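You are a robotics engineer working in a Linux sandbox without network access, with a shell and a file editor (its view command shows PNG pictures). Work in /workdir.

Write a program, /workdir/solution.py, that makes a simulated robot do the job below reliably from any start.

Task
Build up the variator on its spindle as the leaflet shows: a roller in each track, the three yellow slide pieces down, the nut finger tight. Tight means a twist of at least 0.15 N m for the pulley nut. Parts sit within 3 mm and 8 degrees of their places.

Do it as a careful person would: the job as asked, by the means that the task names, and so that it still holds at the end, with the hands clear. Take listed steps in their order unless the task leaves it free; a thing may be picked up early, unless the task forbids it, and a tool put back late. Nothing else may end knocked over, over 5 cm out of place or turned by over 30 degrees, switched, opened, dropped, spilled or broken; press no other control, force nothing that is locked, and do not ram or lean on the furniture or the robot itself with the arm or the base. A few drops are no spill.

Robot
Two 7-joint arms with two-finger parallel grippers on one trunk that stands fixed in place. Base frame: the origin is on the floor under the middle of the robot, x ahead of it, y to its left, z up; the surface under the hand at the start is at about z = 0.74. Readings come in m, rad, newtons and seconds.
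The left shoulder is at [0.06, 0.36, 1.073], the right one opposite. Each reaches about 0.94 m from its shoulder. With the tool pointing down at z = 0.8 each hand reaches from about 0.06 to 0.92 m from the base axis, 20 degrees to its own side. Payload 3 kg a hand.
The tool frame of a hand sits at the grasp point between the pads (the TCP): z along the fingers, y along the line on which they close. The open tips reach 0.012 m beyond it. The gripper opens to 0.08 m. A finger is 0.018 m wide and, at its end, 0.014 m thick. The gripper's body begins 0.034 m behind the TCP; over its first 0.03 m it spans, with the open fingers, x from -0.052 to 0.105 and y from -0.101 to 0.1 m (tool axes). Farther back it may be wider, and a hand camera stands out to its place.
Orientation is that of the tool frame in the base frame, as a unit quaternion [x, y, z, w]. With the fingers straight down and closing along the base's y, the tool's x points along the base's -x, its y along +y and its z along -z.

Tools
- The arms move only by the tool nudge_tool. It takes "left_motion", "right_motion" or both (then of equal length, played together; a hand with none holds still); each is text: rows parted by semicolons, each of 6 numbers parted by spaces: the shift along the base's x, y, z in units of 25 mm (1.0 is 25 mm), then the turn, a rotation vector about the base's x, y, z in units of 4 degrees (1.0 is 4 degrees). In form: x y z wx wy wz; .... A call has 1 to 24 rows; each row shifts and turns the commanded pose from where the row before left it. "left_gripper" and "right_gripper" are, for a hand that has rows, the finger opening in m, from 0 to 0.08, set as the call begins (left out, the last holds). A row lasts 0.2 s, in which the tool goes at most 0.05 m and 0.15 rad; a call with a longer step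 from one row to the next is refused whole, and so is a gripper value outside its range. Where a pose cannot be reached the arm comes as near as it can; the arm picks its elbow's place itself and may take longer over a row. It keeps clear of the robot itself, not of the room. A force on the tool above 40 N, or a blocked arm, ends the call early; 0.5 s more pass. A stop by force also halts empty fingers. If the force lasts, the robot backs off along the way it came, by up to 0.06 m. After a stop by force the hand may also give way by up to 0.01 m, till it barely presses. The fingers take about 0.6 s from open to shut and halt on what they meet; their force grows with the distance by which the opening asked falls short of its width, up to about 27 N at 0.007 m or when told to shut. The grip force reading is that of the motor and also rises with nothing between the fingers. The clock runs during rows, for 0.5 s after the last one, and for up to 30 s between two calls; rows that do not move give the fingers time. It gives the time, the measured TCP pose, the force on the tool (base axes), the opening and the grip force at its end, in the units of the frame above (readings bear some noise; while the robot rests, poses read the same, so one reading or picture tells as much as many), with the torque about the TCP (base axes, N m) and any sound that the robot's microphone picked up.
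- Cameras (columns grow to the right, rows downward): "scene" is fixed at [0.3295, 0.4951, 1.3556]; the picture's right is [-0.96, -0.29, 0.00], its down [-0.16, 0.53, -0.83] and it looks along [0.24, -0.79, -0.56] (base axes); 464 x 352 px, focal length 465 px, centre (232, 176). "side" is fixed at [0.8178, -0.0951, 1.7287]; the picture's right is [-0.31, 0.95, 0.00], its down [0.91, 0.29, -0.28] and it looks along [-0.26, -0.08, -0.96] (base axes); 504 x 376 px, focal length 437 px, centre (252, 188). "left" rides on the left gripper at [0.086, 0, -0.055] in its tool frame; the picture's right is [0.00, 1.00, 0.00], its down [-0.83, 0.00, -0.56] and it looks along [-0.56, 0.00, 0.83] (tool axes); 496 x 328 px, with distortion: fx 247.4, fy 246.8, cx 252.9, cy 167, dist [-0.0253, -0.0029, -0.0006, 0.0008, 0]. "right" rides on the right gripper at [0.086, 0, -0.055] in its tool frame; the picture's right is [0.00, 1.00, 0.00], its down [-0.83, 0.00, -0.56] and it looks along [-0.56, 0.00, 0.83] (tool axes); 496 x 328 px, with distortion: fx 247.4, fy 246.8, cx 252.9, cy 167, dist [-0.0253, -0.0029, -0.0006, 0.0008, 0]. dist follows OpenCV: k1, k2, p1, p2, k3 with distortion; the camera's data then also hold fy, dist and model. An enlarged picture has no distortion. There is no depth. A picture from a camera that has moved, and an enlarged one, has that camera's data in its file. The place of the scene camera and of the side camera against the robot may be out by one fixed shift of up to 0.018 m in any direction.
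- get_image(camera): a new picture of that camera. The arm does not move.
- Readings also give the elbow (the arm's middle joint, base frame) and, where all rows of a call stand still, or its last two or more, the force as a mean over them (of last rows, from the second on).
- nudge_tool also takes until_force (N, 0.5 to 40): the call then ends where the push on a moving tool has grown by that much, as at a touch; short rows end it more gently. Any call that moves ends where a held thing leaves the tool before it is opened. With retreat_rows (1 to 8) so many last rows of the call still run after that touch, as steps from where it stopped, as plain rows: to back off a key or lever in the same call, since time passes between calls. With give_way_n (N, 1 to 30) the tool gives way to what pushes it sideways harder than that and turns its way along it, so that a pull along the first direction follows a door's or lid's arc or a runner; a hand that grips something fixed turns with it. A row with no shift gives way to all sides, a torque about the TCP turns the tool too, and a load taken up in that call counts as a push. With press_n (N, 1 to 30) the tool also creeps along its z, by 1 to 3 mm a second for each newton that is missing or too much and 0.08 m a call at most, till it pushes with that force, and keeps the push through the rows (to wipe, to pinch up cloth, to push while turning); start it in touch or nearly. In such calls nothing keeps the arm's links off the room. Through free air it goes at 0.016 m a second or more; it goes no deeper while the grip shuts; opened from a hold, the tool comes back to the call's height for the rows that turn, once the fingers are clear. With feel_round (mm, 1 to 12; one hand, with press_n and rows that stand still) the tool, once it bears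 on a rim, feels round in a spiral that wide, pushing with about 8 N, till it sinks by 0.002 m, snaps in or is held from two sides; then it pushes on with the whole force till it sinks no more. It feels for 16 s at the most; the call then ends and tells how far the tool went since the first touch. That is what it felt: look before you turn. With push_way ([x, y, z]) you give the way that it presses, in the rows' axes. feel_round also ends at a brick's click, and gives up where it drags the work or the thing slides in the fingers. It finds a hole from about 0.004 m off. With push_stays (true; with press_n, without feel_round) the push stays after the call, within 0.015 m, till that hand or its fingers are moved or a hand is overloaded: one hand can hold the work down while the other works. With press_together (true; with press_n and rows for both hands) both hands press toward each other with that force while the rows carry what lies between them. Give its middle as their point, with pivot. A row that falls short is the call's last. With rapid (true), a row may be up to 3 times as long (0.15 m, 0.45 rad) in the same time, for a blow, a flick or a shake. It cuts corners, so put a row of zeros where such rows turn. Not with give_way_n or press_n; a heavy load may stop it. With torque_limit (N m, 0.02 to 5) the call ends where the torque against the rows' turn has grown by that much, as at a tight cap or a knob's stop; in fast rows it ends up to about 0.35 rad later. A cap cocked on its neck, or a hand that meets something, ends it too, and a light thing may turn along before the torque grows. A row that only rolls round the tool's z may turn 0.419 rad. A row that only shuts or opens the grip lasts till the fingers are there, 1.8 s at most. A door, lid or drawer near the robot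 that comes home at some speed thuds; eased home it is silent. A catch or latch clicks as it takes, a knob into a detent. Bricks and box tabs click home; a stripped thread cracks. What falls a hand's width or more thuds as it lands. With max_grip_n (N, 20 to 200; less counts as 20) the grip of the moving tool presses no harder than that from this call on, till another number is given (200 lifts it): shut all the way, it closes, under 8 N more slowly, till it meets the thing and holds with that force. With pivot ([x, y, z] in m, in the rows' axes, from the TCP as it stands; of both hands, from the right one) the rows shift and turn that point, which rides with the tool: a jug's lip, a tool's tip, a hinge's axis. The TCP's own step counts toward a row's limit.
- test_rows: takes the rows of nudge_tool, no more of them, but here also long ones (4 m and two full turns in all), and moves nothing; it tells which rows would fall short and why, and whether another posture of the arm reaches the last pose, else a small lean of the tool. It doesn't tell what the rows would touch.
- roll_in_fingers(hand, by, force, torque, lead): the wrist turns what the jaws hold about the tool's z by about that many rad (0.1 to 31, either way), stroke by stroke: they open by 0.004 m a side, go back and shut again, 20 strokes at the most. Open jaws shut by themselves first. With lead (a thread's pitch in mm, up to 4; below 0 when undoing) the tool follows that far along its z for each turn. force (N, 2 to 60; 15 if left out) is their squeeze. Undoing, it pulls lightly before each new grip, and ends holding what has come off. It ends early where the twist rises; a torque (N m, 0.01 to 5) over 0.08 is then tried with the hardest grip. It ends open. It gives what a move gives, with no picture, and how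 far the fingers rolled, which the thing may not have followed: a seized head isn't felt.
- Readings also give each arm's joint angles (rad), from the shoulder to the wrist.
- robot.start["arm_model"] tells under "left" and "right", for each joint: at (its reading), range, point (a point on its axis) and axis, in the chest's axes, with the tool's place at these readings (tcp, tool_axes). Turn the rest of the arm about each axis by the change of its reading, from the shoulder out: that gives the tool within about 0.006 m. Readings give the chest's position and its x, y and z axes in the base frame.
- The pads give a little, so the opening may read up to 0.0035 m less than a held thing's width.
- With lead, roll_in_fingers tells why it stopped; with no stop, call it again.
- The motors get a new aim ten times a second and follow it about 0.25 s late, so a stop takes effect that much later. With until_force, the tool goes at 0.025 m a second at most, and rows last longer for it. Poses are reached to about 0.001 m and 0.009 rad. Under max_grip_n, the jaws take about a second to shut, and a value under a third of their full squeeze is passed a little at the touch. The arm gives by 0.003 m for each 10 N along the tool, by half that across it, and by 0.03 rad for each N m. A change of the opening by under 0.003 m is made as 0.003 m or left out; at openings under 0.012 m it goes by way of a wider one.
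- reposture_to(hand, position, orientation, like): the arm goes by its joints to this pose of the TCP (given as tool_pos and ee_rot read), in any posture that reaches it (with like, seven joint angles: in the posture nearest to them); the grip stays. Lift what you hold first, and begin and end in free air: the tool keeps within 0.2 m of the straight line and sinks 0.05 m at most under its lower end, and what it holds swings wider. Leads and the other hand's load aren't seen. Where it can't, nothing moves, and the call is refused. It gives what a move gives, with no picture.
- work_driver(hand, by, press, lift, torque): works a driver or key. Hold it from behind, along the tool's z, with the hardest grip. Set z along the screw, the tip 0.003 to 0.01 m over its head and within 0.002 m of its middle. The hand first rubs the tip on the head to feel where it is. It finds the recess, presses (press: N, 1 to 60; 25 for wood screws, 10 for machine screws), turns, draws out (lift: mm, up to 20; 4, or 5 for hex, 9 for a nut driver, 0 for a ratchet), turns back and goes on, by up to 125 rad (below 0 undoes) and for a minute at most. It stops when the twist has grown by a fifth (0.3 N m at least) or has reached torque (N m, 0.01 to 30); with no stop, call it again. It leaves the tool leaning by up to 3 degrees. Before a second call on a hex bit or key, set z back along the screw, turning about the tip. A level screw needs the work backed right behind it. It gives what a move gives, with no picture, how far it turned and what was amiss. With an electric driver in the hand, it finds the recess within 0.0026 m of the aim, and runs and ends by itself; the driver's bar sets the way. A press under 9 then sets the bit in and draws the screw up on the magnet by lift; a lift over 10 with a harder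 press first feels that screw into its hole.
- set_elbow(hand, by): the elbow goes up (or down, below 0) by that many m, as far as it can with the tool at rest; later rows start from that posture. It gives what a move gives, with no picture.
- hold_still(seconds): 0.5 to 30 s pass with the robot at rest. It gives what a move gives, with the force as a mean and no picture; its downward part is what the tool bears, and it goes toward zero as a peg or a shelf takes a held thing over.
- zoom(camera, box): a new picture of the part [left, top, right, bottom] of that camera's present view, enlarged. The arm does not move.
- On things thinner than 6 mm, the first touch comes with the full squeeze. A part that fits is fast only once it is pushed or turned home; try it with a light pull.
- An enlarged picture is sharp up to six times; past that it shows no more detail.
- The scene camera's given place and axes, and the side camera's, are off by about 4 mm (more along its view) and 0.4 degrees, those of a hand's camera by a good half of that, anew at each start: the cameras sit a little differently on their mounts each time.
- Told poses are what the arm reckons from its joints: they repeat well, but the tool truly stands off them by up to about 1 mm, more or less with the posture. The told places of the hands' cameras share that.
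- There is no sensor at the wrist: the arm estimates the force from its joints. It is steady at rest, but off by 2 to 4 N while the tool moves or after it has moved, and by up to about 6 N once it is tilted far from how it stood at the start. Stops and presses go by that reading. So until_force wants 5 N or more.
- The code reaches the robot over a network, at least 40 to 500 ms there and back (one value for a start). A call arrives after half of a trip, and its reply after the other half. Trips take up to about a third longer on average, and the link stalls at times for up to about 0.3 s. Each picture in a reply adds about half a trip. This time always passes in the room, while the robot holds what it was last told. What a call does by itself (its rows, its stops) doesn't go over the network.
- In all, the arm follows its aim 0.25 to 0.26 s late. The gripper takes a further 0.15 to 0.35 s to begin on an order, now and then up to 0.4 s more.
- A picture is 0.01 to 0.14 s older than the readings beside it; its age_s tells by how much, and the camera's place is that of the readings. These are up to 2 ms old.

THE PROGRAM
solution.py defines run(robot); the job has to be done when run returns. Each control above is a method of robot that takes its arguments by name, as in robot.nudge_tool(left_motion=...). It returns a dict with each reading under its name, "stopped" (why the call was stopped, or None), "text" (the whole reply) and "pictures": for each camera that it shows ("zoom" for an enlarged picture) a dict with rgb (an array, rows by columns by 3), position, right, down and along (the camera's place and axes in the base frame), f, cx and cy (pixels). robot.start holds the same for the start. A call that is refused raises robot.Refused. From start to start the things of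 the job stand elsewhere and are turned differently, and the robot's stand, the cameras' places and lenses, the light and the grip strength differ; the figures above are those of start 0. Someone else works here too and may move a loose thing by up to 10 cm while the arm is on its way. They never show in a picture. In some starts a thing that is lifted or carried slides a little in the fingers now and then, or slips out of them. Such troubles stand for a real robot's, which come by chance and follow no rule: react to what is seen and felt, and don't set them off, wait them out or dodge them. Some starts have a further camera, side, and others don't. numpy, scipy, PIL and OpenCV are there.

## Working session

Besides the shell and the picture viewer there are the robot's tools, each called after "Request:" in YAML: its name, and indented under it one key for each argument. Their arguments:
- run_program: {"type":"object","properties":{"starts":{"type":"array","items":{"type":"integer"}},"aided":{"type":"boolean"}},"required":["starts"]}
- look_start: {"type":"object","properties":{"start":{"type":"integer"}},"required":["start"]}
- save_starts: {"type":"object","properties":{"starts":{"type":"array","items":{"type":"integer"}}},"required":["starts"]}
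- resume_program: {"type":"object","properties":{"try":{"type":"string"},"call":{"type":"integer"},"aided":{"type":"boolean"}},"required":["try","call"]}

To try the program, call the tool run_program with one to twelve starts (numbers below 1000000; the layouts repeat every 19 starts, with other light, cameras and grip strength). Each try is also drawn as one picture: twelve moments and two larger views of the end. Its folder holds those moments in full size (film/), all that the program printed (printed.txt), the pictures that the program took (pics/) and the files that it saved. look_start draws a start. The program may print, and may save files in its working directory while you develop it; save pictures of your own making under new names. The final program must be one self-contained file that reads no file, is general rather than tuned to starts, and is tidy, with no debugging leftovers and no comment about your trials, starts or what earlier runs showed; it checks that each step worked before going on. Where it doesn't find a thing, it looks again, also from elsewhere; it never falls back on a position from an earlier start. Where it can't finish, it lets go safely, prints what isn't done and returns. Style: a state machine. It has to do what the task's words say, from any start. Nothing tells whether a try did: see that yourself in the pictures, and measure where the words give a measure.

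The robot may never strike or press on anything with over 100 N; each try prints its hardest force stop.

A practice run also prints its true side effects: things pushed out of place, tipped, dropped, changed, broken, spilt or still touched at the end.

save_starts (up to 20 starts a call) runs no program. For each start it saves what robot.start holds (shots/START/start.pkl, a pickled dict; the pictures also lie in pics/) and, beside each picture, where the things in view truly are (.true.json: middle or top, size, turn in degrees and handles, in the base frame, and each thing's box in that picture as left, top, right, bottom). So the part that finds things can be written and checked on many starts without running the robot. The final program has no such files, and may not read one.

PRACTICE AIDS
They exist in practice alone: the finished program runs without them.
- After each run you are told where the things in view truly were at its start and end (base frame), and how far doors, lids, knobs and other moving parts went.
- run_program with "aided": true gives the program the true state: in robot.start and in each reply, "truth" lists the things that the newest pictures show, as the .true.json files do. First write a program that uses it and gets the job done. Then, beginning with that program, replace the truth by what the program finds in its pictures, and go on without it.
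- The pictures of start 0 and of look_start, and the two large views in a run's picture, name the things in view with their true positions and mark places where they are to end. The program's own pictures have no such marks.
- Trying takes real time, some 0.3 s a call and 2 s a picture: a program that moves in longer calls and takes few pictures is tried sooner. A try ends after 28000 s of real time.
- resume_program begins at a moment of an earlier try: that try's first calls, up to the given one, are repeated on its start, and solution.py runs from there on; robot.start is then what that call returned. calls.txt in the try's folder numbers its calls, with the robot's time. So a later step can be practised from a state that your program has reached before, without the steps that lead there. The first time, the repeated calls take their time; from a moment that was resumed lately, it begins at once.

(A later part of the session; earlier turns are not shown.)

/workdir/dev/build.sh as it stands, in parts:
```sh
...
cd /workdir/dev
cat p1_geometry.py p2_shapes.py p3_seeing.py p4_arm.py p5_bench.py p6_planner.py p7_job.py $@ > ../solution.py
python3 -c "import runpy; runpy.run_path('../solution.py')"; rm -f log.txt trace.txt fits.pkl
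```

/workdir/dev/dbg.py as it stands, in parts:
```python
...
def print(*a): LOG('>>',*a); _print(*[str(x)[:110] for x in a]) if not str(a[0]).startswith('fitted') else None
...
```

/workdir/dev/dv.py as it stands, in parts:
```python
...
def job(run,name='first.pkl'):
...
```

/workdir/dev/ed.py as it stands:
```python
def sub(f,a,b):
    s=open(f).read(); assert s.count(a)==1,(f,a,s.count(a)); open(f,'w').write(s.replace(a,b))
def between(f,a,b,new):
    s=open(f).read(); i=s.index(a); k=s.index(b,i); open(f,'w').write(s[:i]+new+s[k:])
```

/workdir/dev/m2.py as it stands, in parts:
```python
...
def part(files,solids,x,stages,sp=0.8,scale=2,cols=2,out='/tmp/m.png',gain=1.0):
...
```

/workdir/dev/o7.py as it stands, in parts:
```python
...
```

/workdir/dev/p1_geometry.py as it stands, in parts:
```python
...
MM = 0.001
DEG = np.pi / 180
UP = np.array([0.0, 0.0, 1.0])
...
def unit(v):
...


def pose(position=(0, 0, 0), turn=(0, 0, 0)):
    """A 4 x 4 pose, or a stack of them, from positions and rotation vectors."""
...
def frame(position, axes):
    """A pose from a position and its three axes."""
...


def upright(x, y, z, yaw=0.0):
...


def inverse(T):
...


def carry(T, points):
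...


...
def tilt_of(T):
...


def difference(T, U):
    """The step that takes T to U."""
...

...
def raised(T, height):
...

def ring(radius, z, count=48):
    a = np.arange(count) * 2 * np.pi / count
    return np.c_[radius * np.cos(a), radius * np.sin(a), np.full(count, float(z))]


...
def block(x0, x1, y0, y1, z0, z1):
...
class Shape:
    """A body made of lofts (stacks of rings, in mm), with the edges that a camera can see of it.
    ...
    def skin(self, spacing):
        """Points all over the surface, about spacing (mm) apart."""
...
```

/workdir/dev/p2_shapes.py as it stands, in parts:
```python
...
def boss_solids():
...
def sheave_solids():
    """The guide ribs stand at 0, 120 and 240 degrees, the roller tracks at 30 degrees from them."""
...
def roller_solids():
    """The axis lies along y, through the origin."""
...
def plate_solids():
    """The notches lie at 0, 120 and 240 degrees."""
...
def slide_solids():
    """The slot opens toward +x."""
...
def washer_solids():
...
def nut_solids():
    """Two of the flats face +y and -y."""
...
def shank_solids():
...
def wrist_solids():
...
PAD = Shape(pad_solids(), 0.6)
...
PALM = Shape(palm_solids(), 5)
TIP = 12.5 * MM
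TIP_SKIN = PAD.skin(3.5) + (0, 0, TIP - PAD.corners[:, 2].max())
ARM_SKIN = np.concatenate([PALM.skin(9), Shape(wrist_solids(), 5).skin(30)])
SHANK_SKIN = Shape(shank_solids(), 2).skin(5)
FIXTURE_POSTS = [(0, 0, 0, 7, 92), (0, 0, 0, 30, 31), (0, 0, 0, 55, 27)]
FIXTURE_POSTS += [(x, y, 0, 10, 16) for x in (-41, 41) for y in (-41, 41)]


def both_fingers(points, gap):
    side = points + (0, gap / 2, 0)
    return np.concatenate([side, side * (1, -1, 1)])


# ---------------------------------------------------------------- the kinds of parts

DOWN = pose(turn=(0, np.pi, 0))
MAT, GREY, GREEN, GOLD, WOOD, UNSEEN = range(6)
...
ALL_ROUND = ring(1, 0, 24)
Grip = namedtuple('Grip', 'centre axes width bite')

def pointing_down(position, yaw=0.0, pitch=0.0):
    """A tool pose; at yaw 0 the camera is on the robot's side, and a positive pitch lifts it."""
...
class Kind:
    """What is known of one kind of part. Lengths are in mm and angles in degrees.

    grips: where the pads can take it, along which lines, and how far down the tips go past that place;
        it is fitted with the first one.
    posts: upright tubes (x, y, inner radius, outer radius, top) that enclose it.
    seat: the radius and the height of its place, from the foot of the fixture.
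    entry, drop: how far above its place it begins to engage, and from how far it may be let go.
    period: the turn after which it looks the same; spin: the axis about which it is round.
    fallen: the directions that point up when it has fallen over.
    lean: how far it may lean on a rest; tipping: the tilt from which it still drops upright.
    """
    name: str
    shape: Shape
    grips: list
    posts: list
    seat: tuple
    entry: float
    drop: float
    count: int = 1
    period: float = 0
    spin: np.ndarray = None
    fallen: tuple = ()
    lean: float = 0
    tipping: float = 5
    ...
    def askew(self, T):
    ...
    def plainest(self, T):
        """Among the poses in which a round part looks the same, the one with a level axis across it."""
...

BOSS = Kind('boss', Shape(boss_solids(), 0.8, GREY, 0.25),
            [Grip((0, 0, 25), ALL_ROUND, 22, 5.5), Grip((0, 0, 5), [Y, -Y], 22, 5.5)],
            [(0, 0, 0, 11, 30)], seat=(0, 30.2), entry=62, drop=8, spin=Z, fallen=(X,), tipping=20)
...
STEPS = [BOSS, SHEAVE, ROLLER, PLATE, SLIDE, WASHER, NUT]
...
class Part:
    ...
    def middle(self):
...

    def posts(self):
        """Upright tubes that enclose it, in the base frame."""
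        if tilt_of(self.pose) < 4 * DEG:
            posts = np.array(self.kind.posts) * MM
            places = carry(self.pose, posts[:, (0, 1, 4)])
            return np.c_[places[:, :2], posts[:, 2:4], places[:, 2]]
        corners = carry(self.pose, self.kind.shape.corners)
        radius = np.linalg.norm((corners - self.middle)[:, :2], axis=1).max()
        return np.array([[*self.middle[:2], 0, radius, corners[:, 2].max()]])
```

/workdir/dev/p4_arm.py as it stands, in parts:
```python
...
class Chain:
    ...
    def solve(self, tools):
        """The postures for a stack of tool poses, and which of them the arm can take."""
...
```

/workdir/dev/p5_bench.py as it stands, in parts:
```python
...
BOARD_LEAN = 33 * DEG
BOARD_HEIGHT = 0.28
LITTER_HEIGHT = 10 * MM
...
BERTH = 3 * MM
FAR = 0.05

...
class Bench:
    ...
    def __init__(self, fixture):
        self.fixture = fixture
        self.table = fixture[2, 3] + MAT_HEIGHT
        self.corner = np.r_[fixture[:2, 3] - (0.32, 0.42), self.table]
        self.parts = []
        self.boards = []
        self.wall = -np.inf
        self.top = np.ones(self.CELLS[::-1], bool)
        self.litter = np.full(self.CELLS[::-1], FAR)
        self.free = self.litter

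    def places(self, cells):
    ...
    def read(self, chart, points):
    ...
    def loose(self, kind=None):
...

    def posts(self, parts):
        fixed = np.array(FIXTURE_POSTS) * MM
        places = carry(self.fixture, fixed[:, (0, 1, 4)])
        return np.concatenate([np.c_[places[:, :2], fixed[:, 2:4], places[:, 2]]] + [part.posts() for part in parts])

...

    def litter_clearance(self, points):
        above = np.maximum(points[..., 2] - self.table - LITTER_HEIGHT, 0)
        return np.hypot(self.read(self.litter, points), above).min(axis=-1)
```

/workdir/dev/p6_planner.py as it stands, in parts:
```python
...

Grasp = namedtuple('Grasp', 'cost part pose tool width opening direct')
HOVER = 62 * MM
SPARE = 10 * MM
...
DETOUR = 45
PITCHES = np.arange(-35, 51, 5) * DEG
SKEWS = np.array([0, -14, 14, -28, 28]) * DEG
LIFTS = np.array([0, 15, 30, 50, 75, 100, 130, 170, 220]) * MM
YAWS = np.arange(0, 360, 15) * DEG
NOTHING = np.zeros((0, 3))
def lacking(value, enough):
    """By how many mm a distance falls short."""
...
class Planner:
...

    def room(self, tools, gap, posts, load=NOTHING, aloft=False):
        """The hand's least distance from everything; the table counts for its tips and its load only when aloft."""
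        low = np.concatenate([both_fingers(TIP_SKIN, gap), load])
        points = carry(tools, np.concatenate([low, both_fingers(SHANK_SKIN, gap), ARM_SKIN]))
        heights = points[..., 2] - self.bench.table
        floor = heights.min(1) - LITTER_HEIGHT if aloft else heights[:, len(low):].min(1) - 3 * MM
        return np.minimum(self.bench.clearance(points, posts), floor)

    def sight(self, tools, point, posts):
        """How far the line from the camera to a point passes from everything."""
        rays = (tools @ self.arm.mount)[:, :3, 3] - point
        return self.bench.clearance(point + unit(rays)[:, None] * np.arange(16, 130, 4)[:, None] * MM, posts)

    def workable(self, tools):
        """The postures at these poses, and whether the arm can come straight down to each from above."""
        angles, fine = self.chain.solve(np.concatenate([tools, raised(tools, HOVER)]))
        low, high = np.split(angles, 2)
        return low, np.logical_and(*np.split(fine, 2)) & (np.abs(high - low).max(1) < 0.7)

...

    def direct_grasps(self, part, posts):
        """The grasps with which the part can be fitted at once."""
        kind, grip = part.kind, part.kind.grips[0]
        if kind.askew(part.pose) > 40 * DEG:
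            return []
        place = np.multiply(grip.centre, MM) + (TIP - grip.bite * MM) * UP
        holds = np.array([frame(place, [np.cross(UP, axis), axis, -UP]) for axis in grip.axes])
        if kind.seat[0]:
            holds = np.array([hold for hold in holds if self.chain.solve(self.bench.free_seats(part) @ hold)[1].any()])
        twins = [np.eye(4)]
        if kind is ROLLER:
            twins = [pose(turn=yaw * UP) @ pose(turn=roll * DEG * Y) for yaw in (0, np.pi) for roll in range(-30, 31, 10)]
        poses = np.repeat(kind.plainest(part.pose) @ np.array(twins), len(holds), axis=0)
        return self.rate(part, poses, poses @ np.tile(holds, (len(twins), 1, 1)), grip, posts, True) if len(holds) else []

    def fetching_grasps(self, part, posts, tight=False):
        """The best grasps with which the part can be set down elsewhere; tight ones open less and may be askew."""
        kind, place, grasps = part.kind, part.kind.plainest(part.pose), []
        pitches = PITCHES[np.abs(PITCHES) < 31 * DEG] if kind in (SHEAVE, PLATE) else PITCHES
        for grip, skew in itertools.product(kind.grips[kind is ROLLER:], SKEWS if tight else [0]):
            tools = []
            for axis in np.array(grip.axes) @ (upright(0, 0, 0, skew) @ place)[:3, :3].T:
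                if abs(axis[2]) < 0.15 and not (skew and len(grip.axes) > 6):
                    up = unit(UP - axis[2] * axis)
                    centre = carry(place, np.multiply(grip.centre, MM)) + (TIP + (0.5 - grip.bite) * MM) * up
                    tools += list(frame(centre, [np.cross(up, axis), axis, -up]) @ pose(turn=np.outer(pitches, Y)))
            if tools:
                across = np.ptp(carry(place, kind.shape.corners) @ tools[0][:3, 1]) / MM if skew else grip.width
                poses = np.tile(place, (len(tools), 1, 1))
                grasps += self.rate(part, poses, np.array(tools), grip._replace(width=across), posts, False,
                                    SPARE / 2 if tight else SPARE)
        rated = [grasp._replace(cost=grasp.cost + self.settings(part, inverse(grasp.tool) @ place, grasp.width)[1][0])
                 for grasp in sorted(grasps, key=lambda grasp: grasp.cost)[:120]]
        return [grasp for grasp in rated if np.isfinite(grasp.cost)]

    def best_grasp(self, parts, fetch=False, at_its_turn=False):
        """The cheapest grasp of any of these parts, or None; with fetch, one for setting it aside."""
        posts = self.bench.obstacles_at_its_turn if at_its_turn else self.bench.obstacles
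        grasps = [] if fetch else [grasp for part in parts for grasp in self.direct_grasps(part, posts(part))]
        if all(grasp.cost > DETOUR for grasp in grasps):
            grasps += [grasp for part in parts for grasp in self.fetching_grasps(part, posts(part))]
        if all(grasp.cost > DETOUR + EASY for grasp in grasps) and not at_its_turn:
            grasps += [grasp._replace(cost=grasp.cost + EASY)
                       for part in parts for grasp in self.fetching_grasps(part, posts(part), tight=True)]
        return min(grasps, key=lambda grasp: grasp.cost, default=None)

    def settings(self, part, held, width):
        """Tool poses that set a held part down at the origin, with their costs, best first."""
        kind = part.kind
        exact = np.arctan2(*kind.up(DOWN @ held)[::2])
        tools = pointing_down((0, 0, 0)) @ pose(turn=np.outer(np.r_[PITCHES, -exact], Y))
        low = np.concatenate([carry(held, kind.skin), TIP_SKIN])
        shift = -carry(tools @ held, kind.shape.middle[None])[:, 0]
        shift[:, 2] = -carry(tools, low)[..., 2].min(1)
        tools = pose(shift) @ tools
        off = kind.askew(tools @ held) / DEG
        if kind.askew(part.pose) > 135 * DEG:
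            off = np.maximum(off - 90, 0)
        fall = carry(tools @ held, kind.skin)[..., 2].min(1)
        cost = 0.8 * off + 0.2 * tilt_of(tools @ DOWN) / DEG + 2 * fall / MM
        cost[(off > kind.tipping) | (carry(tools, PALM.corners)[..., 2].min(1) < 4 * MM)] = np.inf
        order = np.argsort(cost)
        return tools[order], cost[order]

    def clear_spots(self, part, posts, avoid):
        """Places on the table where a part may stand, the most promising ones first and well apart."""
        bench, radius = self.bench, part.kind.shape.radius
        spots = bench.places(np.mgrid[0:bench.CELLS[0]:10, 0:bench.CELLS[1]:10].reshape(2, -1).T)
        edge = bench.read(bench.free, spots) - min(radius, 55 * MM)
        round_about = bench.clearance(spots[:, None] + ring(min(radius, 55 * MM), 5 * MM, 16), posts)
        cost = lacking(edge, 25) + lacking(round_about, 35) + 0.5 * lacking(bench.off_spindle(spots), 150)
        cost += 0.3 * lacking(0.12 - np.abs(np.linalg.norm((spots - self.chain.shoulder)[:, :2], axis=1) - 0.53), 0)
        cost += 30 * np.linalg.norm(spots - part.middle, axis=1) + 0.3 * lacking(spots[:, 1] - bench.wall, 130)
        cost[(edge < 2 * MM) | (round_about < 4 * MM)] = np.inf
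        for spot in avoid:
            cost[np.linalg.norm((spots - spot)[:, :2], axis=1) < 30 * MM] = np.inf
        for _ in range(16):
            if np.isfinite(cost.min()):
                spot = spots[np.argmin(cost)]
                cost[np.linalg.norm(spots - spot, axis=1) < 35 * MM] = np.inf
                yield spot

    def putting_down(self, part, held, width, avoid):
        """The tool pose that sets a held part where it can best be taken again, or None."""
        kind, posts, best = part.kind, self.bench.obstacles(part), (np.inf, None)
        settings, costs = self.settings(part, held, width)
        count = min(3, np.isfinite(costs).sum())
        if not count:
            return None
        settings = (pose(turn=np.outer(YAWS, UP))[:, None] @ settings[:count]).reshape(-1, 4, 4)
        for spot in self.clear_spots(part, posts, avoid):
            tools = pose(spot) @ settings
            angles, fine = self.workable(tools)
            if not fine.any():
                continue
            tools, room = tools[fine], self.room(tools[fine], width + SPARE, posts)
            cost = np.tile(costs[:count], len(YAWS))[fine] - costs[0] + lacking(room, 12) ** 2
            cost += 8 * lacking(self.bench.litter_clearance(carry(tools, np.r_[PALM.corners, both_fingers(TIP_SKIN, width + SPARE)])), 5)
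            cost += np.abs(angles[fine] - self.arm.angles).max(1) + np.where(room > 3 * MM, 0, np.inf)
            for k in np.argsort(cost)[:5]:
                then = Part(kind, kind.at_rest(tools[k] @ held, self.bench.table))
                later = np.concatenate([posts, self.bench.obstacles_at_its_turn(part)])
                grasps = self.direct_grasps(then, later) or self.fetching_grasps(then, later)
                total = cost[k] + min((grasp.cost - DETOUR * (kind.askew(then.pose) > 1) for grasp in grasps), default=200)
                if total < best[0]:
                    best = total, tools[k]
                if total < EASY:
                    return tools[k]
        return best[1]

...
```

```bash
cd /workdir/dev; mkdir -p old; cp p*.py old/; cat > /tmp/e.py <<'EOF'
import sys; sys.path.insert(0,'.')
from ed import *
# ---- hulls
sub('p1_geometry.py','''def ring(radius, z, count=48):''','''def backed(T, distance):
    return T @ pose(np.multiply.outer(-distance, UP))


def ring(radius, z, count=48):''')
open('p1_geometry.py','a').write('''

def tube(inner, outer, bottom, top, place=np.eye(4)):
    return place @ pose((bottom + top) / 2 * MM * UP), (top - bottom) / 2 * MM * UP, inner * MM, outer * MM


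def brick(x0, x1, y0, y1, z0, z1, degrees=0):
    low, high = np.array([(x0, y0, z0), (x1, y1, z1)]) * MM
    return pose(turn=degrees * DEG * UP) @ pose((low + high) / 2), (high - low) / 2, 0, 0


class Hull:
    """Tubes and bricks that enclose a thing."""

    def __init__(self, *pieces):
        self.pieces = [(np.float32(inverse(place)), np.float32(half), inner, outer) for place, half, inner, outer in pieces]
        corners = [carry(place, np.array(list(itertools.product((-1, 1), repeat=3))) * (half + (outer, outer, 0)))
                   for place, half, _, outer in pieces]
        self.corners = np.concatenate(corners)

    def distance(self, points):
        """How far each point, given in the thing's own axes, is from it."""
        least = np.inf
        for to_piece, half, inner, outer in self.pieces:
            x, y, z = np.maximum(np.abs(carry(to_piece, points)) - half, 0).T
            radius = np.hypot(x, y)
            least = np.minimum(least, np.hypot(np.maximum(np.maximum(radius - outer, inner - radius), 0), z))
        return least
''')
between('p2_shapes.py','TIP_SKIN = ','def both_fingers','''TIP_SKIN = PAD.skin(3.5) + (0, 0, TIP - PAD.corners[:, 2].max())
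FINGER_SKIN = np.concatenate([TIP_SKIN, Shape(shank_solids() + [block(-9, 9, 0, 14, -34, -7)], 2).skin(5)])
ARM_SKIN = np.concatenate([PALM.skin(7), Shape(wrist_solids(), 5).skin(30)])
FIXTURE_HULL = Hull(tube(0, 7, 0, 92), tube(0, 25, 0, 31.5), tube(0, 40, 19.5, 28), tube(0, 55, 19.5, 25),
                    brick(-50, 50, -50, 50, 0, 11.3), *(brick(52, 64, -6, 6, 0, 16, angle) for angle in range(45, 360, 90)))
SHEAVE_HULL = Hull(tube(0, 55, 0, 11.5), tube(0, 16, 0, 29), tube(52, 55, 0, 30.2),
                   *(brick(16, 51, -8.9, 8.9, 0, 22.3, angle) for angle in range(30, 360, 60)),
                   *(brick(45, 51, -7.6, 7.6, 0, 29, angle) for angle in range(30, 360, 60)),
                   *(brick(43, 53, -2, 2, 0, 40, angle) for angle in range(0, 360, 120)))
VARIATOR_HULL = Hull(tube(0, 55, 19.5, 73))


''')
sub('p2_shapes.py','''    posts: upright tubes (x, y, inner radius, outer radius, top) that enclose it.
''','')
sub('p2_shapes.py','''    shape: Shape
    grips: list
    posts: list
''','''    shape: Shape
    hull: Hull
    grips: list
''')
between('p2_shapes.py',"BOSS = Kind(","STEPS = ",'''BOSS = Kind('boss', Shape(boss_solids(), 0.8, GREY, 0.25), Hull(tube(0, 11, 0, 30)),
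            [Grip((0, 0, 25), ALL_ROUND, 22, 5.5), Grip((0, 0, 5), [Y, -Y], 22, 5.5)],
            seat=(0, 30.2), entry=62, drop=8, spin=Z, fallen=(X,), tipping=20)
SHEAVE = Kind('sliding sheave', Shape(sheave_solids(), 1.5, GREY, 0.6), SHEAVE_HULL,
              [Grip((0, 0, 26.5), ALL_ROUND, 32, 2.5)], seat=(0, 30), entry=62, drop=4, period=120)
ROLLER = Kind('roller', Shape(roller_solids(), 0.6, GREEN, 0.9), Hull(tube(0, 9.15, -7.1, 7.1, pose(turn=90 * DEG * X))),
              [Grip((-2.3, 0, 0), [Y, -Y], 14, -2), Grip((0, 0, 0), [Y, -Y], 14, 4, -4.5), Grip((0, 0, 0), [X, -X], 18, 4),
               Grip((0, 0, 0), ALL_ROUND[:, (0, 2, 1)], 18, 3, -3)],
              seat=(28, 50), entry=14, drop=9.8, count=6, period=180, spin=Y, fallen=(Y, -Y), tipping=25)
PLATE = Kind('ramp plate', Shape(plate_solids(), 1.2, GREY, 0.7), Hull(tube(0, 51, 0, 3), tube(0, 15, 0, 14)),
             [Grip((0, 0, 10), ALL_ROUND, 30, 4)], seat=(0, 60.2), entry=32, drop=3, period=120, lean=7)
SLIDE = Kind('slide piece', Shape(slide_solids(), 0.6, GOLD, 0.9), Hull(brick(-7, 6.5, -8, 8, 0, 15)),
             [Grip((0, 0, 11.5), [Y, -Y], 16, 3.2), Grip((-0.25, 0, 11.5), [X, -X], 13.5, 3.2)],
             seat=(44.9, 57), entry=14, drop=2.5, count=3, period=360, fallen=(X, -X, Y, -Y, -Z), tipping=18)
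WASHER = Kind('washer', Shape(washer_solids(), 0.6, GREY, 0.6), Hull(tube(0, 14, 0, 3)),
              [Grip((0, 0, 1.5), ALL_ROUND, 28, 4)], seat=(0, 74), entry=18, drop=8, spin=Z, lean=28, tipping=30)
NUT = Kind('nut', Shape(nut_solids(), 0.6, GOLD, 0.65), Hull(tube(0, 11, 0, 13), tube(0, 13, 0, 2)),
           [Grip((0, 0, 7.5), ALL_ROUND[2::4], 19, 3.8)], seat=(0, 77), entry=15, drop=10.5, period=60,
           fallen=(-Z, (0, 0.96, -0.28)), tipping=40)
''')
sub('p2_shapes.py',"Grip = namedtuple('Grip', 'centre axes width bite')","Grip = namedtuple('Grip', 'centre axes width bite least', defaults=[1])")
sub('p2_shapes.py',"and how far down the tips go past that place;\n        it is fitted with the first one.","and how far the tips go past that place,\n        as a rule and at the least; it is fitted with the first one.")
s=open('p2_shapes.py').read(); i=s.index('\n    def posts(self):'); open('p2_shapes.py','w').write(s[:i])
between('p5_bench.py','    def posts(self, parts):','    def litter_clearance','''    def hulls(self, parts):
        return [(FIXTURE_HULL, self.fixture)] + [(part.kind.hull, part.pose) for part in parts]

    def obstacles(self, without=None):
        return self.hulls([part for part in self.parts if part is not without])

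    def obstacles_at_its_turn(self, part):
        """What will stand about when this part is due, with the variator as high as it gets."""
        later = STEPS[STEPS.index(part.kind):]
        others = [other for other in self.loose() if other is not part and other.kind in later]
        return self.hulls(others) + [(VARIATOR_HULL, self.fixture)] * (later[0] not in (BOSS, SHEAVE))

    def clearance(self, points, hulls, far=FAR):
        """For each set of points in a stack: its least distance from the hulls, the leaflets and the wall, up to far."""
        points = np.float32(points)
        x, y, z = np.ascontiguousarray(np.moveaxis(points, -1, 0))
        least = np.minimum(y - np.float32(self.wall + BERTH), far)
        for board in self.boards:
            depth, side, height = np.moveaxis(carry(np.float32(inverse(board.pose)), points), -1, 0)
            ahead = height * np.float32(np.sin(BOARD_LEAN)) - depth * np.float32(np.cos(BOARD_LEAN)) - BERTH
            outside = [ahead, np.abs(side) - np.float32(board.half_width), height - BOARD_HEIGHT]
            least = np.minimum(least, np.linalg.norm(np.maximum(outside, 0), axis=0))
        for hull, place in hulls:
            corners = np.float32(carry(place, hull.corners))
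            low, high = corners.min(0) - far, corners.max(0) + far
            near = (z < high[2]) & (x > low[0]) & (x < high[0]) & (y > low[1]) & (y < high[1])
            if near.any():
                least[near] = np.minimum(least[near], hull.distance(carry(np.float32(inverse(place)), points[near])))
        return least.min(axis=-1)

''')
sub('p5_bench.py','FAR = 0.05','FAR = 15 * MM')
sub('p5_bench.py','np.full(self.CELLS[::-1], FAR)','np.ones(self.CELLS[::-1])')
EOF
python3 /tmp/e.py; tail -5 p2_shapes.py
python3 - <<'EOF'
import sys; sys.path.insert(0,'/workdir/dev')
import os; os.chdir('/workdir/dev')
from dv import *
j=job('027_start6')
c=j.arm.chain
for z in (760,790,822):
    T=pointing_down((.3345,-.5355,z/1000),-50*DEG,10*DEG)
    print(np.round(c.solve(T[None])[0],2).tolist())
    T=pointing_down((.3345,-.5355,z/1000),-50*DEG,-10*DEG)
    print(np.round(c.solve(T[None])[0],2).tolist())
print(len(TIP_SKIN),len(FINGER_SKIN),len(ARM_SKIN))
for x in (.3,.33,.36,.39,.42,.45,.48,.55):
    print(x,[(p,*np.round(c.solve(pointing_down((x,-.285,.76),0,p*DEG)[None])[0][0][[3,5]],2).tolist()) for p in (30,20,10,0,-10,-20,-30,-40)])
EOF
```

```text
    rechecks: int = 0

    @property
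    def middle(self):
        return carry(self.pose, self.kind.shape.middle)
[[0.21, 0.36, -0.6, 2.74, 0.85, 0.38, -0.34]]
[[-0.08, 0.4, -0.53, 2.93, -0.45, -0.34, 0.75]]
[[0.12, 0.19, -0.6, 2.81, 0.49, 0.38, -0.07]]
[[-0.06, 0.22, -0.53, 2.99, -0.29, -0.22, 0.59]]
[[0.03, 0.03, -0.6, 2.84, 0.16, 0.45, 0.16]]
[[-0.27, 0.05, -0.53, 2.93, -1.1, -0.02, 1.18]]
164 357 2016
0.3 [(30, 2.8, 0.61), (20, 2.91, 0.38), (10, 2.99, 0.13), (0, 3.09, -0.2), (-10, 3.14, -0.53), (-20, 2.84, 0.28), (-30, 2.94, 0.52), (-40, 3.03, 0.79)]
0.33 [(30, 2.71, 0.66), (20, 2.82, 0.43), (10, 2.92, 0.17), (0, 3.02, -0.13), (-10, 2.68, 0.04), (-20, 2.76, 0.24), (-30, 2.86, 0.48), (-40, 2.95, 0.74)]
0.36 [(30, 2.62, 0.71), (20, 2.74, 0.47), (10, 2.84, 0.22), (0, 2.94, -0.07), (-10, 2.62, 0.01), (-20, 2.68, 0.19), (-30, 2.78, 0.43), (-40, 2.88, 0.69)]
0.39 [(30, 2.53, 0.76), (20, 2.65, 0.52), (10, 2.76, 0.27), (0, 2.85, -0.01), (-10, 2.59, 0.0), (-20, 2.95, -0.63), (-30, 2.7, 0.38), (-40, 2.79, 0.64)]
0.42 [(30, 2.43, 0.81), (20, 2.56, 0.57), (10, 2.67, 0.32), (0, 2.77, 0.05), (-10, 2.84, -0.24), (-20, 2.88, -0.55), (-30, 2.89, -0.87), (-40, 2.71, 0.59)]
0.45 [(30, 2.33, 0.86), (20, 2.46, 0.62), (10, 2.58, 0.37), (0, 2.68, 0.1), (-10, 2.75, -0.18), (-20, 2.81, -0.49), (-30, 2.82, -0.79), (-40, 2.62, 0.54)]
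0.48 [(30, 2.23, 0.91), (20, 2.36, 0.67), (10, 2.49, 0.42), (0, 2.59, 0.16), (-10, 2.66, -0.12), (-20, 2.72, -0.42), (-30, 2.75, -0.72), (-40, 2.53, 0.49)]
0.55 [(30, 1.96, 1.05), (20, 2.11, 0.8), (10, 2.25, 0.54), (0, 2.37, 0.28), (-10, 2.44, 0.03), (-20, 2.52, -0.27), (-30, 2.56, -0.56), (-40, 2.56, -0.84)]
```

```bash
cd /workdir; python3 - <<'EOF'
import re,glob,numpy as np
rows=[]
for f in sorted(glob.glob('runs/02[4-7]*/trace.txt')):
    prev=None
    for l in open(f):
        if ' r ' not in l[:10]: continue
        q=np.array(eval(re.search(r'q (\[.*?\])',l).group(1))); p=np.array(re.search(r'tool \[(.*?)\]',l).group(1).split(),float)
        e=np.array(re.search(r'aim-tool \[(.*?)\]',l).group(1).split(),float)
        if prev is not None and 'nudge' in l and (min(abs(q[5]),abs(prev[0][5]))<0.14 or q[5]*prev[0][5]<0) and np.linalg.norm(p-prev[1])>25:
            print(f[5:15],l[:6],p.round(),'q4',prev[0][4],q[4],'q5',prev[0][5],q[5],'q0,2',prev[0][[0,2]],q[[0,2]],'err',e,'BLOCK' if 'blocked' in l else '')
        prev=q,p
EOF
```

```text
024_start1  237.2 [ 546. -298.  764.] q4 -0.45 -0.54 q5 0.26 0.12 q0,2 [ 0.1 -0. ] [ 0.19 -0.11] err [-0.1  0.2  0.2 -0.  -0.1  0.2] 
024_start1  240.7 [ 545. -298.  794.] q4 -0.54 -0.5 q5 0.12 0.19 q0,2 [ 0.19 -0.11] [ 0.15 -0.06] err [ 0.5  0.   0.2 -0.  -0.1  0.2] 
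024_start1  560.4 [ 632. -222.  876.] q4 -0.53 -0.48 q5 0.12 0.18 q0,2 [ 0.19 -0.01] [0.13 0.06] err [ 0.1  0.5 -0.2 -0.   0.   0.1] 
024_start1  743.5 [ 633. -250.  875.] q4 -0.48 -0.44 q5 0.09 0.16 q0,2 [ 0.14 -0.  ] [0.08 0.07] err [ 0.1  0.7  0.1 -0.2  0.   0.1] 
025_start1  237.4 [ 546. -298.  764.] q4 -0.43 -0.5 q5 0.25 0.11 q0,2 [ 0.14 -0.04] [ 0.22 -0.14] err [ 0.2 -0.3  0.7 -0.1  0.1  0.2] 
025_start1  241.0 [ 546. -298.  794.] q4 -0.5 -0.47 q5 0.11 0.17 q0,2 [ 0.22 -0.14] [ 0.19 -0.09] err [ 0.2 -0.2  0.6 -0.1  0.1  0.2] 
026_start0  590.4 [ 548. -223.  756.] q4 -0.3 -0.32 q5 0.17 0.04 q0,2 [0.22 0.02] [ 0.3  -0.06] err [-0.1 -0.3  1.   0.2  0.1  0.1] 
026_start0  593.2 [ 547. -223.  786.] q4 -0.32 -0.32 q5 0.04 0.1 q0,2 [ 0.3  -0.06] [ 0.26 -0.03] err [0.6 0.1 0.6 0.2 0.2 0.1] 
026_start0  594.9 [ 548. -223.  816.] q4 -0.32 -0.3 q5 0.1 0.17 q0,2 [ 0.26 -0.03] [0.22 0.02] err [ 0.3 -0.2  0.9  0.2  0.1  0.1] 
026_start0  619.7 [ 548. -223.  756.] q4 -0.3 -0.36 q5 0.18 0.05 q0,2 [0.2  0.04] [ 0.27 -0.04] err [ 0.1  0.2  0.3  0.1 -0.1  0. ] 
026_start0  623.9 [ 548. -223.  786.] q4 -0.36 -0.35 q5 0.05 0.11 q0,2 [ 0.27 -0.04] [0.23 0.  ] err [ 0.2 -0.2  0.5  0.1 -0.1  0. ] 
026_start0  628.8 [ 492. -244.  756.] q4 -0.14 -0.15 q5 -0.04 -0.11 q0,2 [ 0.24 -0.  ] [ 0.27 -0.04] err [0. 0. 0. 0. 0. 0.] 
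026_start0  633.1 [ 492. -245.  818.] q4 -0.16 -0.17 q5 -0.11 0.05 q0,2 [ 0.25 -0.02] [0.14 0.08] err [0.3 0.  0.1 0.  0.  0. ] 
026_start1  228.7 [ 546. -298.  764.] q4 -0.42 -0.49 q5 0.25 0.11 q0,2 [ 0.13 -0.03] [ 0.21 -0.13] err [-0.1  0.2  0.6 -0.2 -0.1  0. ] 
026_start1  232.2 [ 545. -298.  795.] q4 -0.49 -0.46 q5 0.11 0.18 q0,2 [ 0.21 -0.13] [ 0.18 -0.08] err [-0.   0.6 -0.2 -0.2 -0.1  0. ] 
026_start1  543.2 [ 616. -297.  761.] q4 0.02 0.02 q5 0.25 0.13 q0,2 [0.09 0.02] [0.09 0.02] err [ 0.6  0.1 -0.1 -0.   0.   0.1] 
026_start1  546.7 [ 617. -297.  790.] q4 0.02 0.02 q5 0.13 0.19 q0,2 [0.09 0.02] [0.09 0.02] err [ 0.4  0.1  0.5 -0.   0.   0.1] 
026_start1  551.9 [ 543. -295.  761.] q4 0.65 0.69 q5 0.08 0.01 q0,2 [0.18 0.03] [0.1  0.12] err [0. 0. 0. 0. 0. 0.] 
026_start1  556.7 [ 544. -295.  823.] q4 0.68 0.55 q5 0.02 0.16 q0,2 [0.11 0.11] [ 0.27 -0.07] err [-0.7 -0.7 -0.2 -0.1 -0.1 -0. ] 
026_start1  602.0 [ 604. -218.  760.] q4 -0.88 -1.0 q5 0.16 0.03 q0,2 [ 0.24 -0.06] [ 0.38 -0.22] err [-0.  -0.5  1.3 -0.2  0.1 -0. ] 
026_start1  605.9 [ 604. -218.  790.] q4 -1.0 -0.94 q5 0.03 0.09 q0,2 [ 0.38 -0.22] [ 0.32 -0.15] err [ 0.6 -0.2  0.8 -0.2  0.1 -0. ] 
026_start1  616.0 [ 533. -216.  822.] q4 -0.35 -0.39 q5 -0.27 -0.12 q0,2 [ 0.42 -0.19] [ 0.33 -0.11] err [ 0.   1.  -0.3  0.   0.   0. ] 
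027_start2  171.4 [ 421. -186.  765.] q4 0.03 -0.01 q5 0.3 0.13 q0,2 [ 0.52 -0.06] [0.44 0.  ] err [-0.1 -0.   0.1  0.1 -0.1  0.1] 
027_start2  176.0 [ 421. -186.  794.] q4 -0.01 -0.01 q5 0.13 0.21 q0,2 [0.44 0.  ] [0.44 0.01] err [ 0.2  0.3  0.3  0.1 -0.1  0.1] 
027_start2  215.8 [ 364. -213.  764.] q4 -0.03 -0.3 q5 0.24 0.02 q0,2 [0.25 0.2 ] [ 0.39 -0.01] err [-0.2 -0.   0.4  0.2  0.2  0.1] 
027_start2  220.4 [ 364. -213.  795.] q4 -0.3 -0.22 q5 0.02 0.12 q0,2 [ 0.39 -0.01] [0.26 0.13] err [ 0.2 -0.   0.1  0.2  0.2  0.1] 
027_start2  301.7 [ 408. -227.  764.] q4 0.0 -0.03 q5 0.28 0.09 q0,2 [ 0.47 -0.1 ] [ 0.37 -0.01] err [ 0.1 -0.1  0.5  0.   0.2 -0.3] 
027_start2  306.4 [ 408. -227.  794.] q4 -0.03 -0.03 q5 0.09 0.18 q0,2 [ 0.37 -0.01] [0.36 0.  ] err [-0.  -0.2  0.4  0.   0.2 -0.3] 
027_start2  338.2 [ 401. -270.  765.] q4 -0.02 -0.19 q5 0.25 0.04 q0,2 [0.1  0.16] [0.18 0.03] err [ 0.1  0.   0.7 -0.1  0.1  0.1] 
027_start2  342.4 [ 401. -270.  796.] q4 -0.19 -0.14 q5 0.04 0.14 q0,2 [0.18 0.03] [0.1  0.12] err [ 0.1  0.3  0.2 -0.1  0.1  0.1] 
027_start4  159.3 [ 443. -242.  759.] q4 0.01 0.03 q5 0.28 0.1 q0,2 [ 0.33 -0.03] [ 0.32 -0.01] err [-0.2 -0.4  0.4 -0.1  0.2  0.1] 
027_start4  163.7 [ 442. -243.  789.] q4 0.03 0.03 q5 0.1 0.18 q0,2 [ 0.32 -0.01] [ 0.33 -0.02] err [ 0.1  0.4  0.5 -0.   0.3  0.1] 
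027_start4  287.0 [ 415. -205.  766.] q4 -0.03 -0.07 q5 0.3 0.11 q0,2 [ 0.48 -0.06] [ 0.42 -0.02] err [-0.3 -0.1  0.3  0.2  0.  -0.2] 
027_start4  291.9 [ 414. -204.  796.] q4 -0.07 -0.06 q5 0.11 0.2 q0,2 [ 0.42 -0.02] [ 0.41 -0.  ] err [ 0.3 -0.5  0.5  0.2  0.  -0.2] 
027_start6  190.0 [ 324. -144.  764.] q4 -0.01 0.02 q5 0.23 0.01 q0,2 [ 0.72 -0.04] [ 0.7  -0.01] err [-0.  -0.4  0.7 -0.1  0.2  0.2] 
027_start6  193.4 [ 323. -145.  795.] q4 0.02 0.01 q5 0.01 0.11 q0,2 [ 0.7  -0.01] [ 0.72 -0.03] err [ 0.3  0.2  0.2 -0.1  0.2  0. ] 
027_start6  382.5 [ 334. -536.  822.] q4 -0.85 -1.1 q5 0.08 -0.02 q0,2 [-0.15 -0.47] [-0.23 -0.57] err [ 0.6  0.4  0.3  0.  -0.  -0.1] 
027_start6  389.7 [ 334. -534.  791.] q4 -1.1 -1.93 q5 -0.02 -0.08 q0,2 [-0.23 -0.57] [-0.42 -0.38] err [0. 0. 0. 0. 0. 0.] BLOCK
027_start6  394.5 [ 333. -533.  813.] q4 -2.0 -1.36 q5 -0.04 -0.02 q0,2 [-0.59 -0.21] [-0.52 -0.3 ] err [ 0.6 -0.2  0.2  0.   0.   0. ] 
027_start6  395.6 [ 347. -519.  828.] q4 -1.36 -1.01 q5 -0.02 0.03 q0,2 [-0.52 -0.3 ] [-0.51 -0.21] err [ 0.6 -0.2  0.1  0.   0.   0. ] 
027_start6  424.2 [ 335. -536.  822.] q4 -0.8 -1.08 q5 0.07 -0.01 q0,2 [-0.25 -0.36] [-0.33 -0.46] err [ 0.5  0.7  0.3 -0.2 -0.2  0. ] 
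027_start6  430.0 [ 334. -534.  788.] q4 -1.07 -1.98 q5 -0.01 -0.06 q0,2 [-0.33 -0.46] [-0.49 -0.3 ] err [0. 0. 0. 0. 0. 0.] BLOCK
027_start6  433.8 [ 335. -534.  760.] q4 -1.98 -2.05 q5 -0.01 0.11 q0,2 [-0.64 -0.13] [-1.08  0.26] err [-0.2 -1.3 -0.1  0.1 -0.1 -0.1] 
027_start6  438.4 [ 335. -536.  793.] q4 -2.01 -1.74 q5 0.11 0.07 q0,2 [-1.09  0.27] [-1.11  0.27] err [-0.1  0.  -0.3  0.   0.   0. ] 
027_start6  441.1 [ 349. -521.  809.] q4 -1.74 -1.47 q5 0.07 0.07 q0,2 [-1.11  0.27] [-1.08  0.31] err [-0.3 -0.4 -0.9  0.1 -0.1 -0.1] 
027_start7   65.6 [ 410. -231.  772.] q4 -0.0 0.0 q5 0.3 0.1 q0,2 [0.24 0.11] [0.34 0.01] err [-0.5  0.2  0.2 -0.1 -0.1 -0.3] 
027_start7   68.8 [ 410. -231.  802.] q4 0.0 0.01 q5 0.1 0.19 q0,2 [0.34 0.01] [0.34 0.01] err [ 0.1  0.1  0.3 -0.1 -0.1 -0.3] 
027_start7  589.5 [ 397. -166.  756.] q4 -0.01 -0.03 q5 0.26 0.08 q0,2 [0.5  0.02] [0.51 0.  ] err [-0.5  0.1  0.5 -0.  -0.   0. ] 
027_start7  592.9 [ 397. -167.  786.] q4 -0.03 -0.02 q5 0.08 0.16 q0,2 [0.51 0.  ] [0.5  0.01] err [ 0.   0.3  0.2 -0.  -0.   0.1] 
```

```bash
cd /workdir/dev; cat > /tmp/e.py <<'EOF'
import sys; sys.path.insert(0,'.')
from ed import *
f='p6_planner.py'
sub(f,"'cost part pose tool width opening direct'","'cost part pose tool hover width opening direct'")
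sub(f,"SKEWS = np.array([0, -14, 14, -28, 28]) * DEG\n","SKEWS = np.array([0, -14, 14, -28, 28]) * DEG\nSHIFTS = np.array([0, -5, 5]) * MM\n")
between(f,"    def room(self","    def sight",'''    def room(self, tools, gap, hulls, load=NOTHING, aloft=False):
        """The hand's least distance from everything; the table counts for its tips and its load only when aloft."""
        bench, rooms = self.bench, []
        for some in np.array_split(tools, 1 + len(tools) // 200):
            low, high = carry(some, np.concatenate([both_fingers(FINGER_SKIN, gap), load])), carry(some, ARM_SKIN)
            floor = high[..., 2].min(1) - bench.table - BERTH
            if aloft:
                floor = np.minimum(floor, low[..., 2].min(1) - bench.table) - LITTER_HEIGHT
            rooms.append(np.min([bench.clearance(low, hulls), bench.clearance(high, hulls, FAR + 2 * MM) - 2 * MM, floor], axis=0))
        return np.concatenate(rooms)

''')
between(f,"    def workable","    def direct_grasps",'''    def workable(self, tools, hovers=None):
        """The postures at these poses, and whether the arm can come straight to each, from above as a rule."""
        angles, fine = self.chain.solve(np.concatenate([tools, raised(tools, HOVER) if hovers is None else hovers]))
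        low, high = np.split(angles, 2)
        wrist_flips = (low[:, 5] * high[:, 5] < 0.005) & (np.maximum(np.abs(low[:, 4]), np.abs(high[:, 4])) > 0.7)
        return low, np.logical_and(*np.split(fine, 2)) & (np.abs(high - low).max(1) < 0.7) & ~wrist_flips

    def rate(self, part, poses, tools, grip, hulls, direct, spare=SPARE):
        """The possible ones among these grasps of a part, each with its cost."""
        bench, width = self.bench, grip.width * MM
        tips = both_fingers(TIP_SKIN, width + spare)
        lift = np.maximum(bench.table + 0.3 * MM - carry(tools, tips)[..., 2].min(1), 0)
        tools = raised(tools, lift)
        hovers = backed(tools, HOVER) if part.on_table else raised(tools, HOVER)
        fine = lift <= max(grip.bite - grip.least, 0) * MM
        fine &= bench.clearance(carry(tools, np.concatenate([tips, both_fingers(TIP_SKIN, width)])), hulls) > 0.8 * MM
        if fine.any():
            angles, fine[fine] = self.workable(tools[fine], hovers[fine])
        if not fine.any():
            return []
        poses, tools, hovers = poses[fine], tools[fine], hovers[fine]
        room = self.room(tools, width + spare, hulls)
        cost = 0.5 * lacking(room, 10) ** 2 + 8 * lacking(bench.litter_clearance(carry(tools, tips)), 3)
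        cost += 0.3 * tilt_of(tools @ DOWN) / DEG + 30 * np.abs(tools[:, 2, 1]) + DETOUR * (not direct)
        cost += lacking(self.sight(hovers, part.middle, hulls), 8) + 2 * np.abs(self.chain.solve(tools)[0] - self.arm.angles).max(1)
        for missed in part.missed:
            cost += 25 * (np.linalg.norm(difference(tools, missed) / np.repeat([10 * MM, 25 * DEG], 3), axis=1) < 1)
        return [Grasp(cost[k], part, poses[k], tools[k], hovers[k], width, width + spare, direct)
                for k in np.flatnonzero(room > 0.8 * MM)]

''')
between(f,"    def fetching_grasps","    def best_grasp",'''    def fetching_grasps(self, part, hulls, tight=False):
        """The best grasps with which a part can be set down elsewhere; tight ones open less, askew or off its middle."""
        kind, place, grasps = part.kind, part.kind.plainest(part.pose), []
        pitches = PITCHES[np.abs(PITCHES) < 31 * DEG] if kind in (SHEAVE, PLATE) else PITCHES
        for grip, skew in itertools.product(kind.grips[kind is ROLLER:], SKEWS if tight else [0]):
            offsets = itertools.product(SHIFTS, [0], (grip.bite, grip.least + 0.5)) if tight else [(0, 0, grip.bite - 0.5)]
            ways = np.concatenate([pose(turn=np.outer(pitches, Y)) @ pose((x, y, bite * MM - TIP)) for x, y, bite in offsets])
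            tools = []
            for axis in np.array(grip.axes) @ (upright(0, 0, 0, skew) @ place)[:3, :3].T:
                if abs(axis[2]) < (0.45 if tight else 0.15) and not (skew and len(grip.axes) > 6):
                    up = unit(UP - axis[2] * axis)
                    tools += list(frame(carry(place, np.multiply(grip.centre, MM)), [np.cross(up, axis), axis, -up]) @ ways)
            if tools:
                across = np.ptp(carry(place, kind.shape.corners) @ tools[0][:3, 1]) / MM if skew else grip.width
                poses = np.tile(place, (len(tools), 1, 1))
                grasps += self.rate(part, poses, np.array(tools), grip._replace(width=across), hulls, False,
                                    SPARE / 2 if tight else SPARE)
        rated = []
        for grasp in sorted(grasps, key=lambda grasp: grasp.cost)[:120]:
            held = inverse(grasp.tool) @ place
            off_middle = abs(carry(held, kind.shape.middle)[0]) / MM * tight
            rated.append(grasp._replace(cost=grasp.cost + off_middle + self.settings(part, held, tight)[1][0]))
        return [grasp for grasp in rated if np.isfinite(grasp.cost)]

''')
between(f,"    def settings","    def clear_spots",'''    def settings(self, part, held, as_it_lay):
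        """Tool poses that set a held part down at the origin, with their costs, best first; upright, or else as it lay."""
        kind = part.kind
        former_up = held[:3, :3] @ part.pose[2, :3]
        exact = [-np.arctan2(*up[::2]) for up in (kind.up(DOWN @ held), DOWN[:3, :3] @ former_up)]
        tools = pointing_down((0, 0, 0)) @ pose(turn=np.outer(np.r_[PITCHES, exact], Y))
        low = np.concatenate([carry(held, kind.skin), TIP_SKIN])
        shift = -carry(tools @ held, kind.shape.middle[None])[:, 0]
        shift[:, 2] = -carry(tools, low)[..., 2].min(1)
        tools = pose(shift) @ tools
        off = kind.askew(tools @ held) / DEG
        if kind.askew(part.pose) > 135 * DEG:
            off = np.maximum(off - 90, 0)
        fall = carry(tools @ held, kind.skin)[..., 2].min(1)
        cost = np.where(off > kind.tipping, np.inf, 0.8 * off)
        cost[-1] = min(cost[-1], DETOUR if as_it_lay else np.inf)
        cost += 0.2 * tilt_of(tools @ DOWN) / DEG + 2 * fall / MM
        cost[carry(tools, PALM.corners)[..., 2].min(1) < 4 * MM] = np.inf
        order = np.argsort(cost)
        return tools[order], cost[order]

''')
between(f,"        bench, radius = self.bench, part.kind.shape.radius","        cost = lacking(edge",'''        bench, radius = self.bench, min(part.kind.shape.radius, 55 * MM)
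        spots = bench.places(np.mgrid[0:bench.CELLS[0]:10, 0:bench.CELLS[1]:10].reshape(2, -1).T)
        edge = bench.read(bench.free, spots) - radius
        round_about = bench.clearance(spots[:, None] + 2 * MM * UP, hulls, 0.1) - radius
''')
sub(f,"self.settings(part, held, width)","self.settings(part, held, True)")
s=open(f).read().replace('posts','hulls'); open(f,'w').write(s)
f='p7_job.py'
s=open(f).read().replace('posts','hulls'); open(f,'w').write(s)
EOF
python3 /tmp/e.py; time python3 o7.py
```

```text
0 14 2 [ 633. -185.] roller(832,16,r858,s283):None/100 roller(712,-143,r687,s89):57 washer(771,-163,r737,s140):69 nut(549,-223,r508,s92):69
1 14 2 [ 433. -235.] roller(856,-445,r800,s472):60 roller(834,-173,r796,s406):50 washer(765,-155,r734,s342):None/74
2 14 2 [ 533. -235.] roller(657,-172,r626,s139):57 ramp p(383,-451,r336,s263):49 slide (658,-98,r653,s185):48 washer(688,-276,r634,s160):None/76
3 14 2 [ 633. -235.] roller(496,-233,r454,s137):48 roller(804,-21,r817,s274):55 slide (530,-235,r486,s103):55 slide (794,-162,r760,s177):49 washer(741,-197,r700,s114):None/74
4 14 2 [ 533. -285.] roller(609,-238,r562,s89):77/63 roller(443,-242,r401,s100):47 ramp p(380,-503,r350,s266):49 slide (686,-250,r635,s157):None/62 slide (524,-197,r492,s88):58 washer(630,-407,r572,s156):None/72 nut(629,-316,r571,s101):57
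5 14 2 [ 633. -185.] roller(776,-126,r753,s155):None/77 slide (785,-292,r728,s186):55 slide (644,-86,r645,s100):57 washer(764,-193,r723,s131):None/73 nut(741,-257,r689,s130):40
6 14 2 [ 483. -285.] boss(333,-259,r291,s152):52 roller(683,-310,r625,s202):51 ramp p(334,-535,r325,s291):57 slide (474,-381,r414,s96):58 slide (558,-217,r518,s101):58 washer(629,-313,r571,s149):None/73 nut(573,-334,r514,s102):58
7 14 2 [ 583. -285.] roller(709,-187,r672,s160):47 roller(563,-201,r528,s86):31 slide (667,-212,r625,s111):55 slide (665,-278,r611,s82):60 slide (473,-249,r428,s116):39 washer(703,-256,r651,s123):32
8 14 2 [ 633. -285.] roller(531,-260,r481,s105):58 slide (802,-236,r752,s176):71/63 slide (539,-329,r480,s104):56 slide (722,-309,r664,s92):55 washer(731,-235,r682,s110):None/73
9 14 2 [ 483. -185.] roller(387,-199,r364,s97):None/47 roller(679,-217,r635,s199):None/75 ramp p(324,-281,r276,s186):54 washer(574,-222,r532,s98):None/72
10 14 2 [ 483. -185.] boss(300,-263,r259,s199):54 roller(352,-210,r328,s133):47 roller(372,-95,r409,s143):49 ramp p(365,-452,r319,s292):62 slide (624,-199,r586,s142):98/68 slide (278,-161,r295,s206):52 slide (545,-228,r503,s75):76/74 washer(588,-143,r571,s113):None/73
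11 14 2 [ 583. -285.] roller(490,-229,r449,s109):55 roller(735,-75,r733,s259):31 slide (493,-303,r437,s92):None/47 washer(728,-195,r688,s171):None/75 nut(725,-326,r666,s148):None/47
12 14 2 [ 583. -185.] roller(507,-85,r525,s126):45 roller(628,-100,r625,s96):58
13 14 2 [ 483. -185.] slide (309,-195,r299,s174):52 washer(583,-229,r539,s109):None/72
14 14 2 [ 533. -235.] boss(359,-271,r312,s178):49 roller(674,-73,r678,s215):48 roller(439,-138,r439,s135):49 slide (669,-229,r623,s136):76/56 slide (414,-289,r361,s131):47 slide (510,-129,r506,s108):54 washer(616,-336,r556,s131):None/72
15 14 2 [ 483. -285.] boss(403,-539,r387,s266):50 roller(660,-157,r633,s218):51 ramp p(391,-411,r335,s156):50 slide (374,-296,r320,s110):None/50 slide (552,-196,r518,s113):55 nut(503,-395,r444,s112):55
16 14 2 [ 583. -185.] roller(752,-82,r746,s198):48 washer(688,-118,r673,s125):None/72 nut(724,-230,r677,s148):55
17 14 2 [ 583. -185.] roller(454,-231,r414,s137):47 roller(585,-262,r534,s77):59 slide (524,-96,r534,s107):57 slide (479,-182,r455,s104):58 slide (489,-231,r448,s105):None/46
18 14 2 [ 633. -185.] roller(803,-54,r803,s215):50 slide (744,-215,r699,s115):39
real	0m24.909s
user	0m26.673s
sys	0m1.012s
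```

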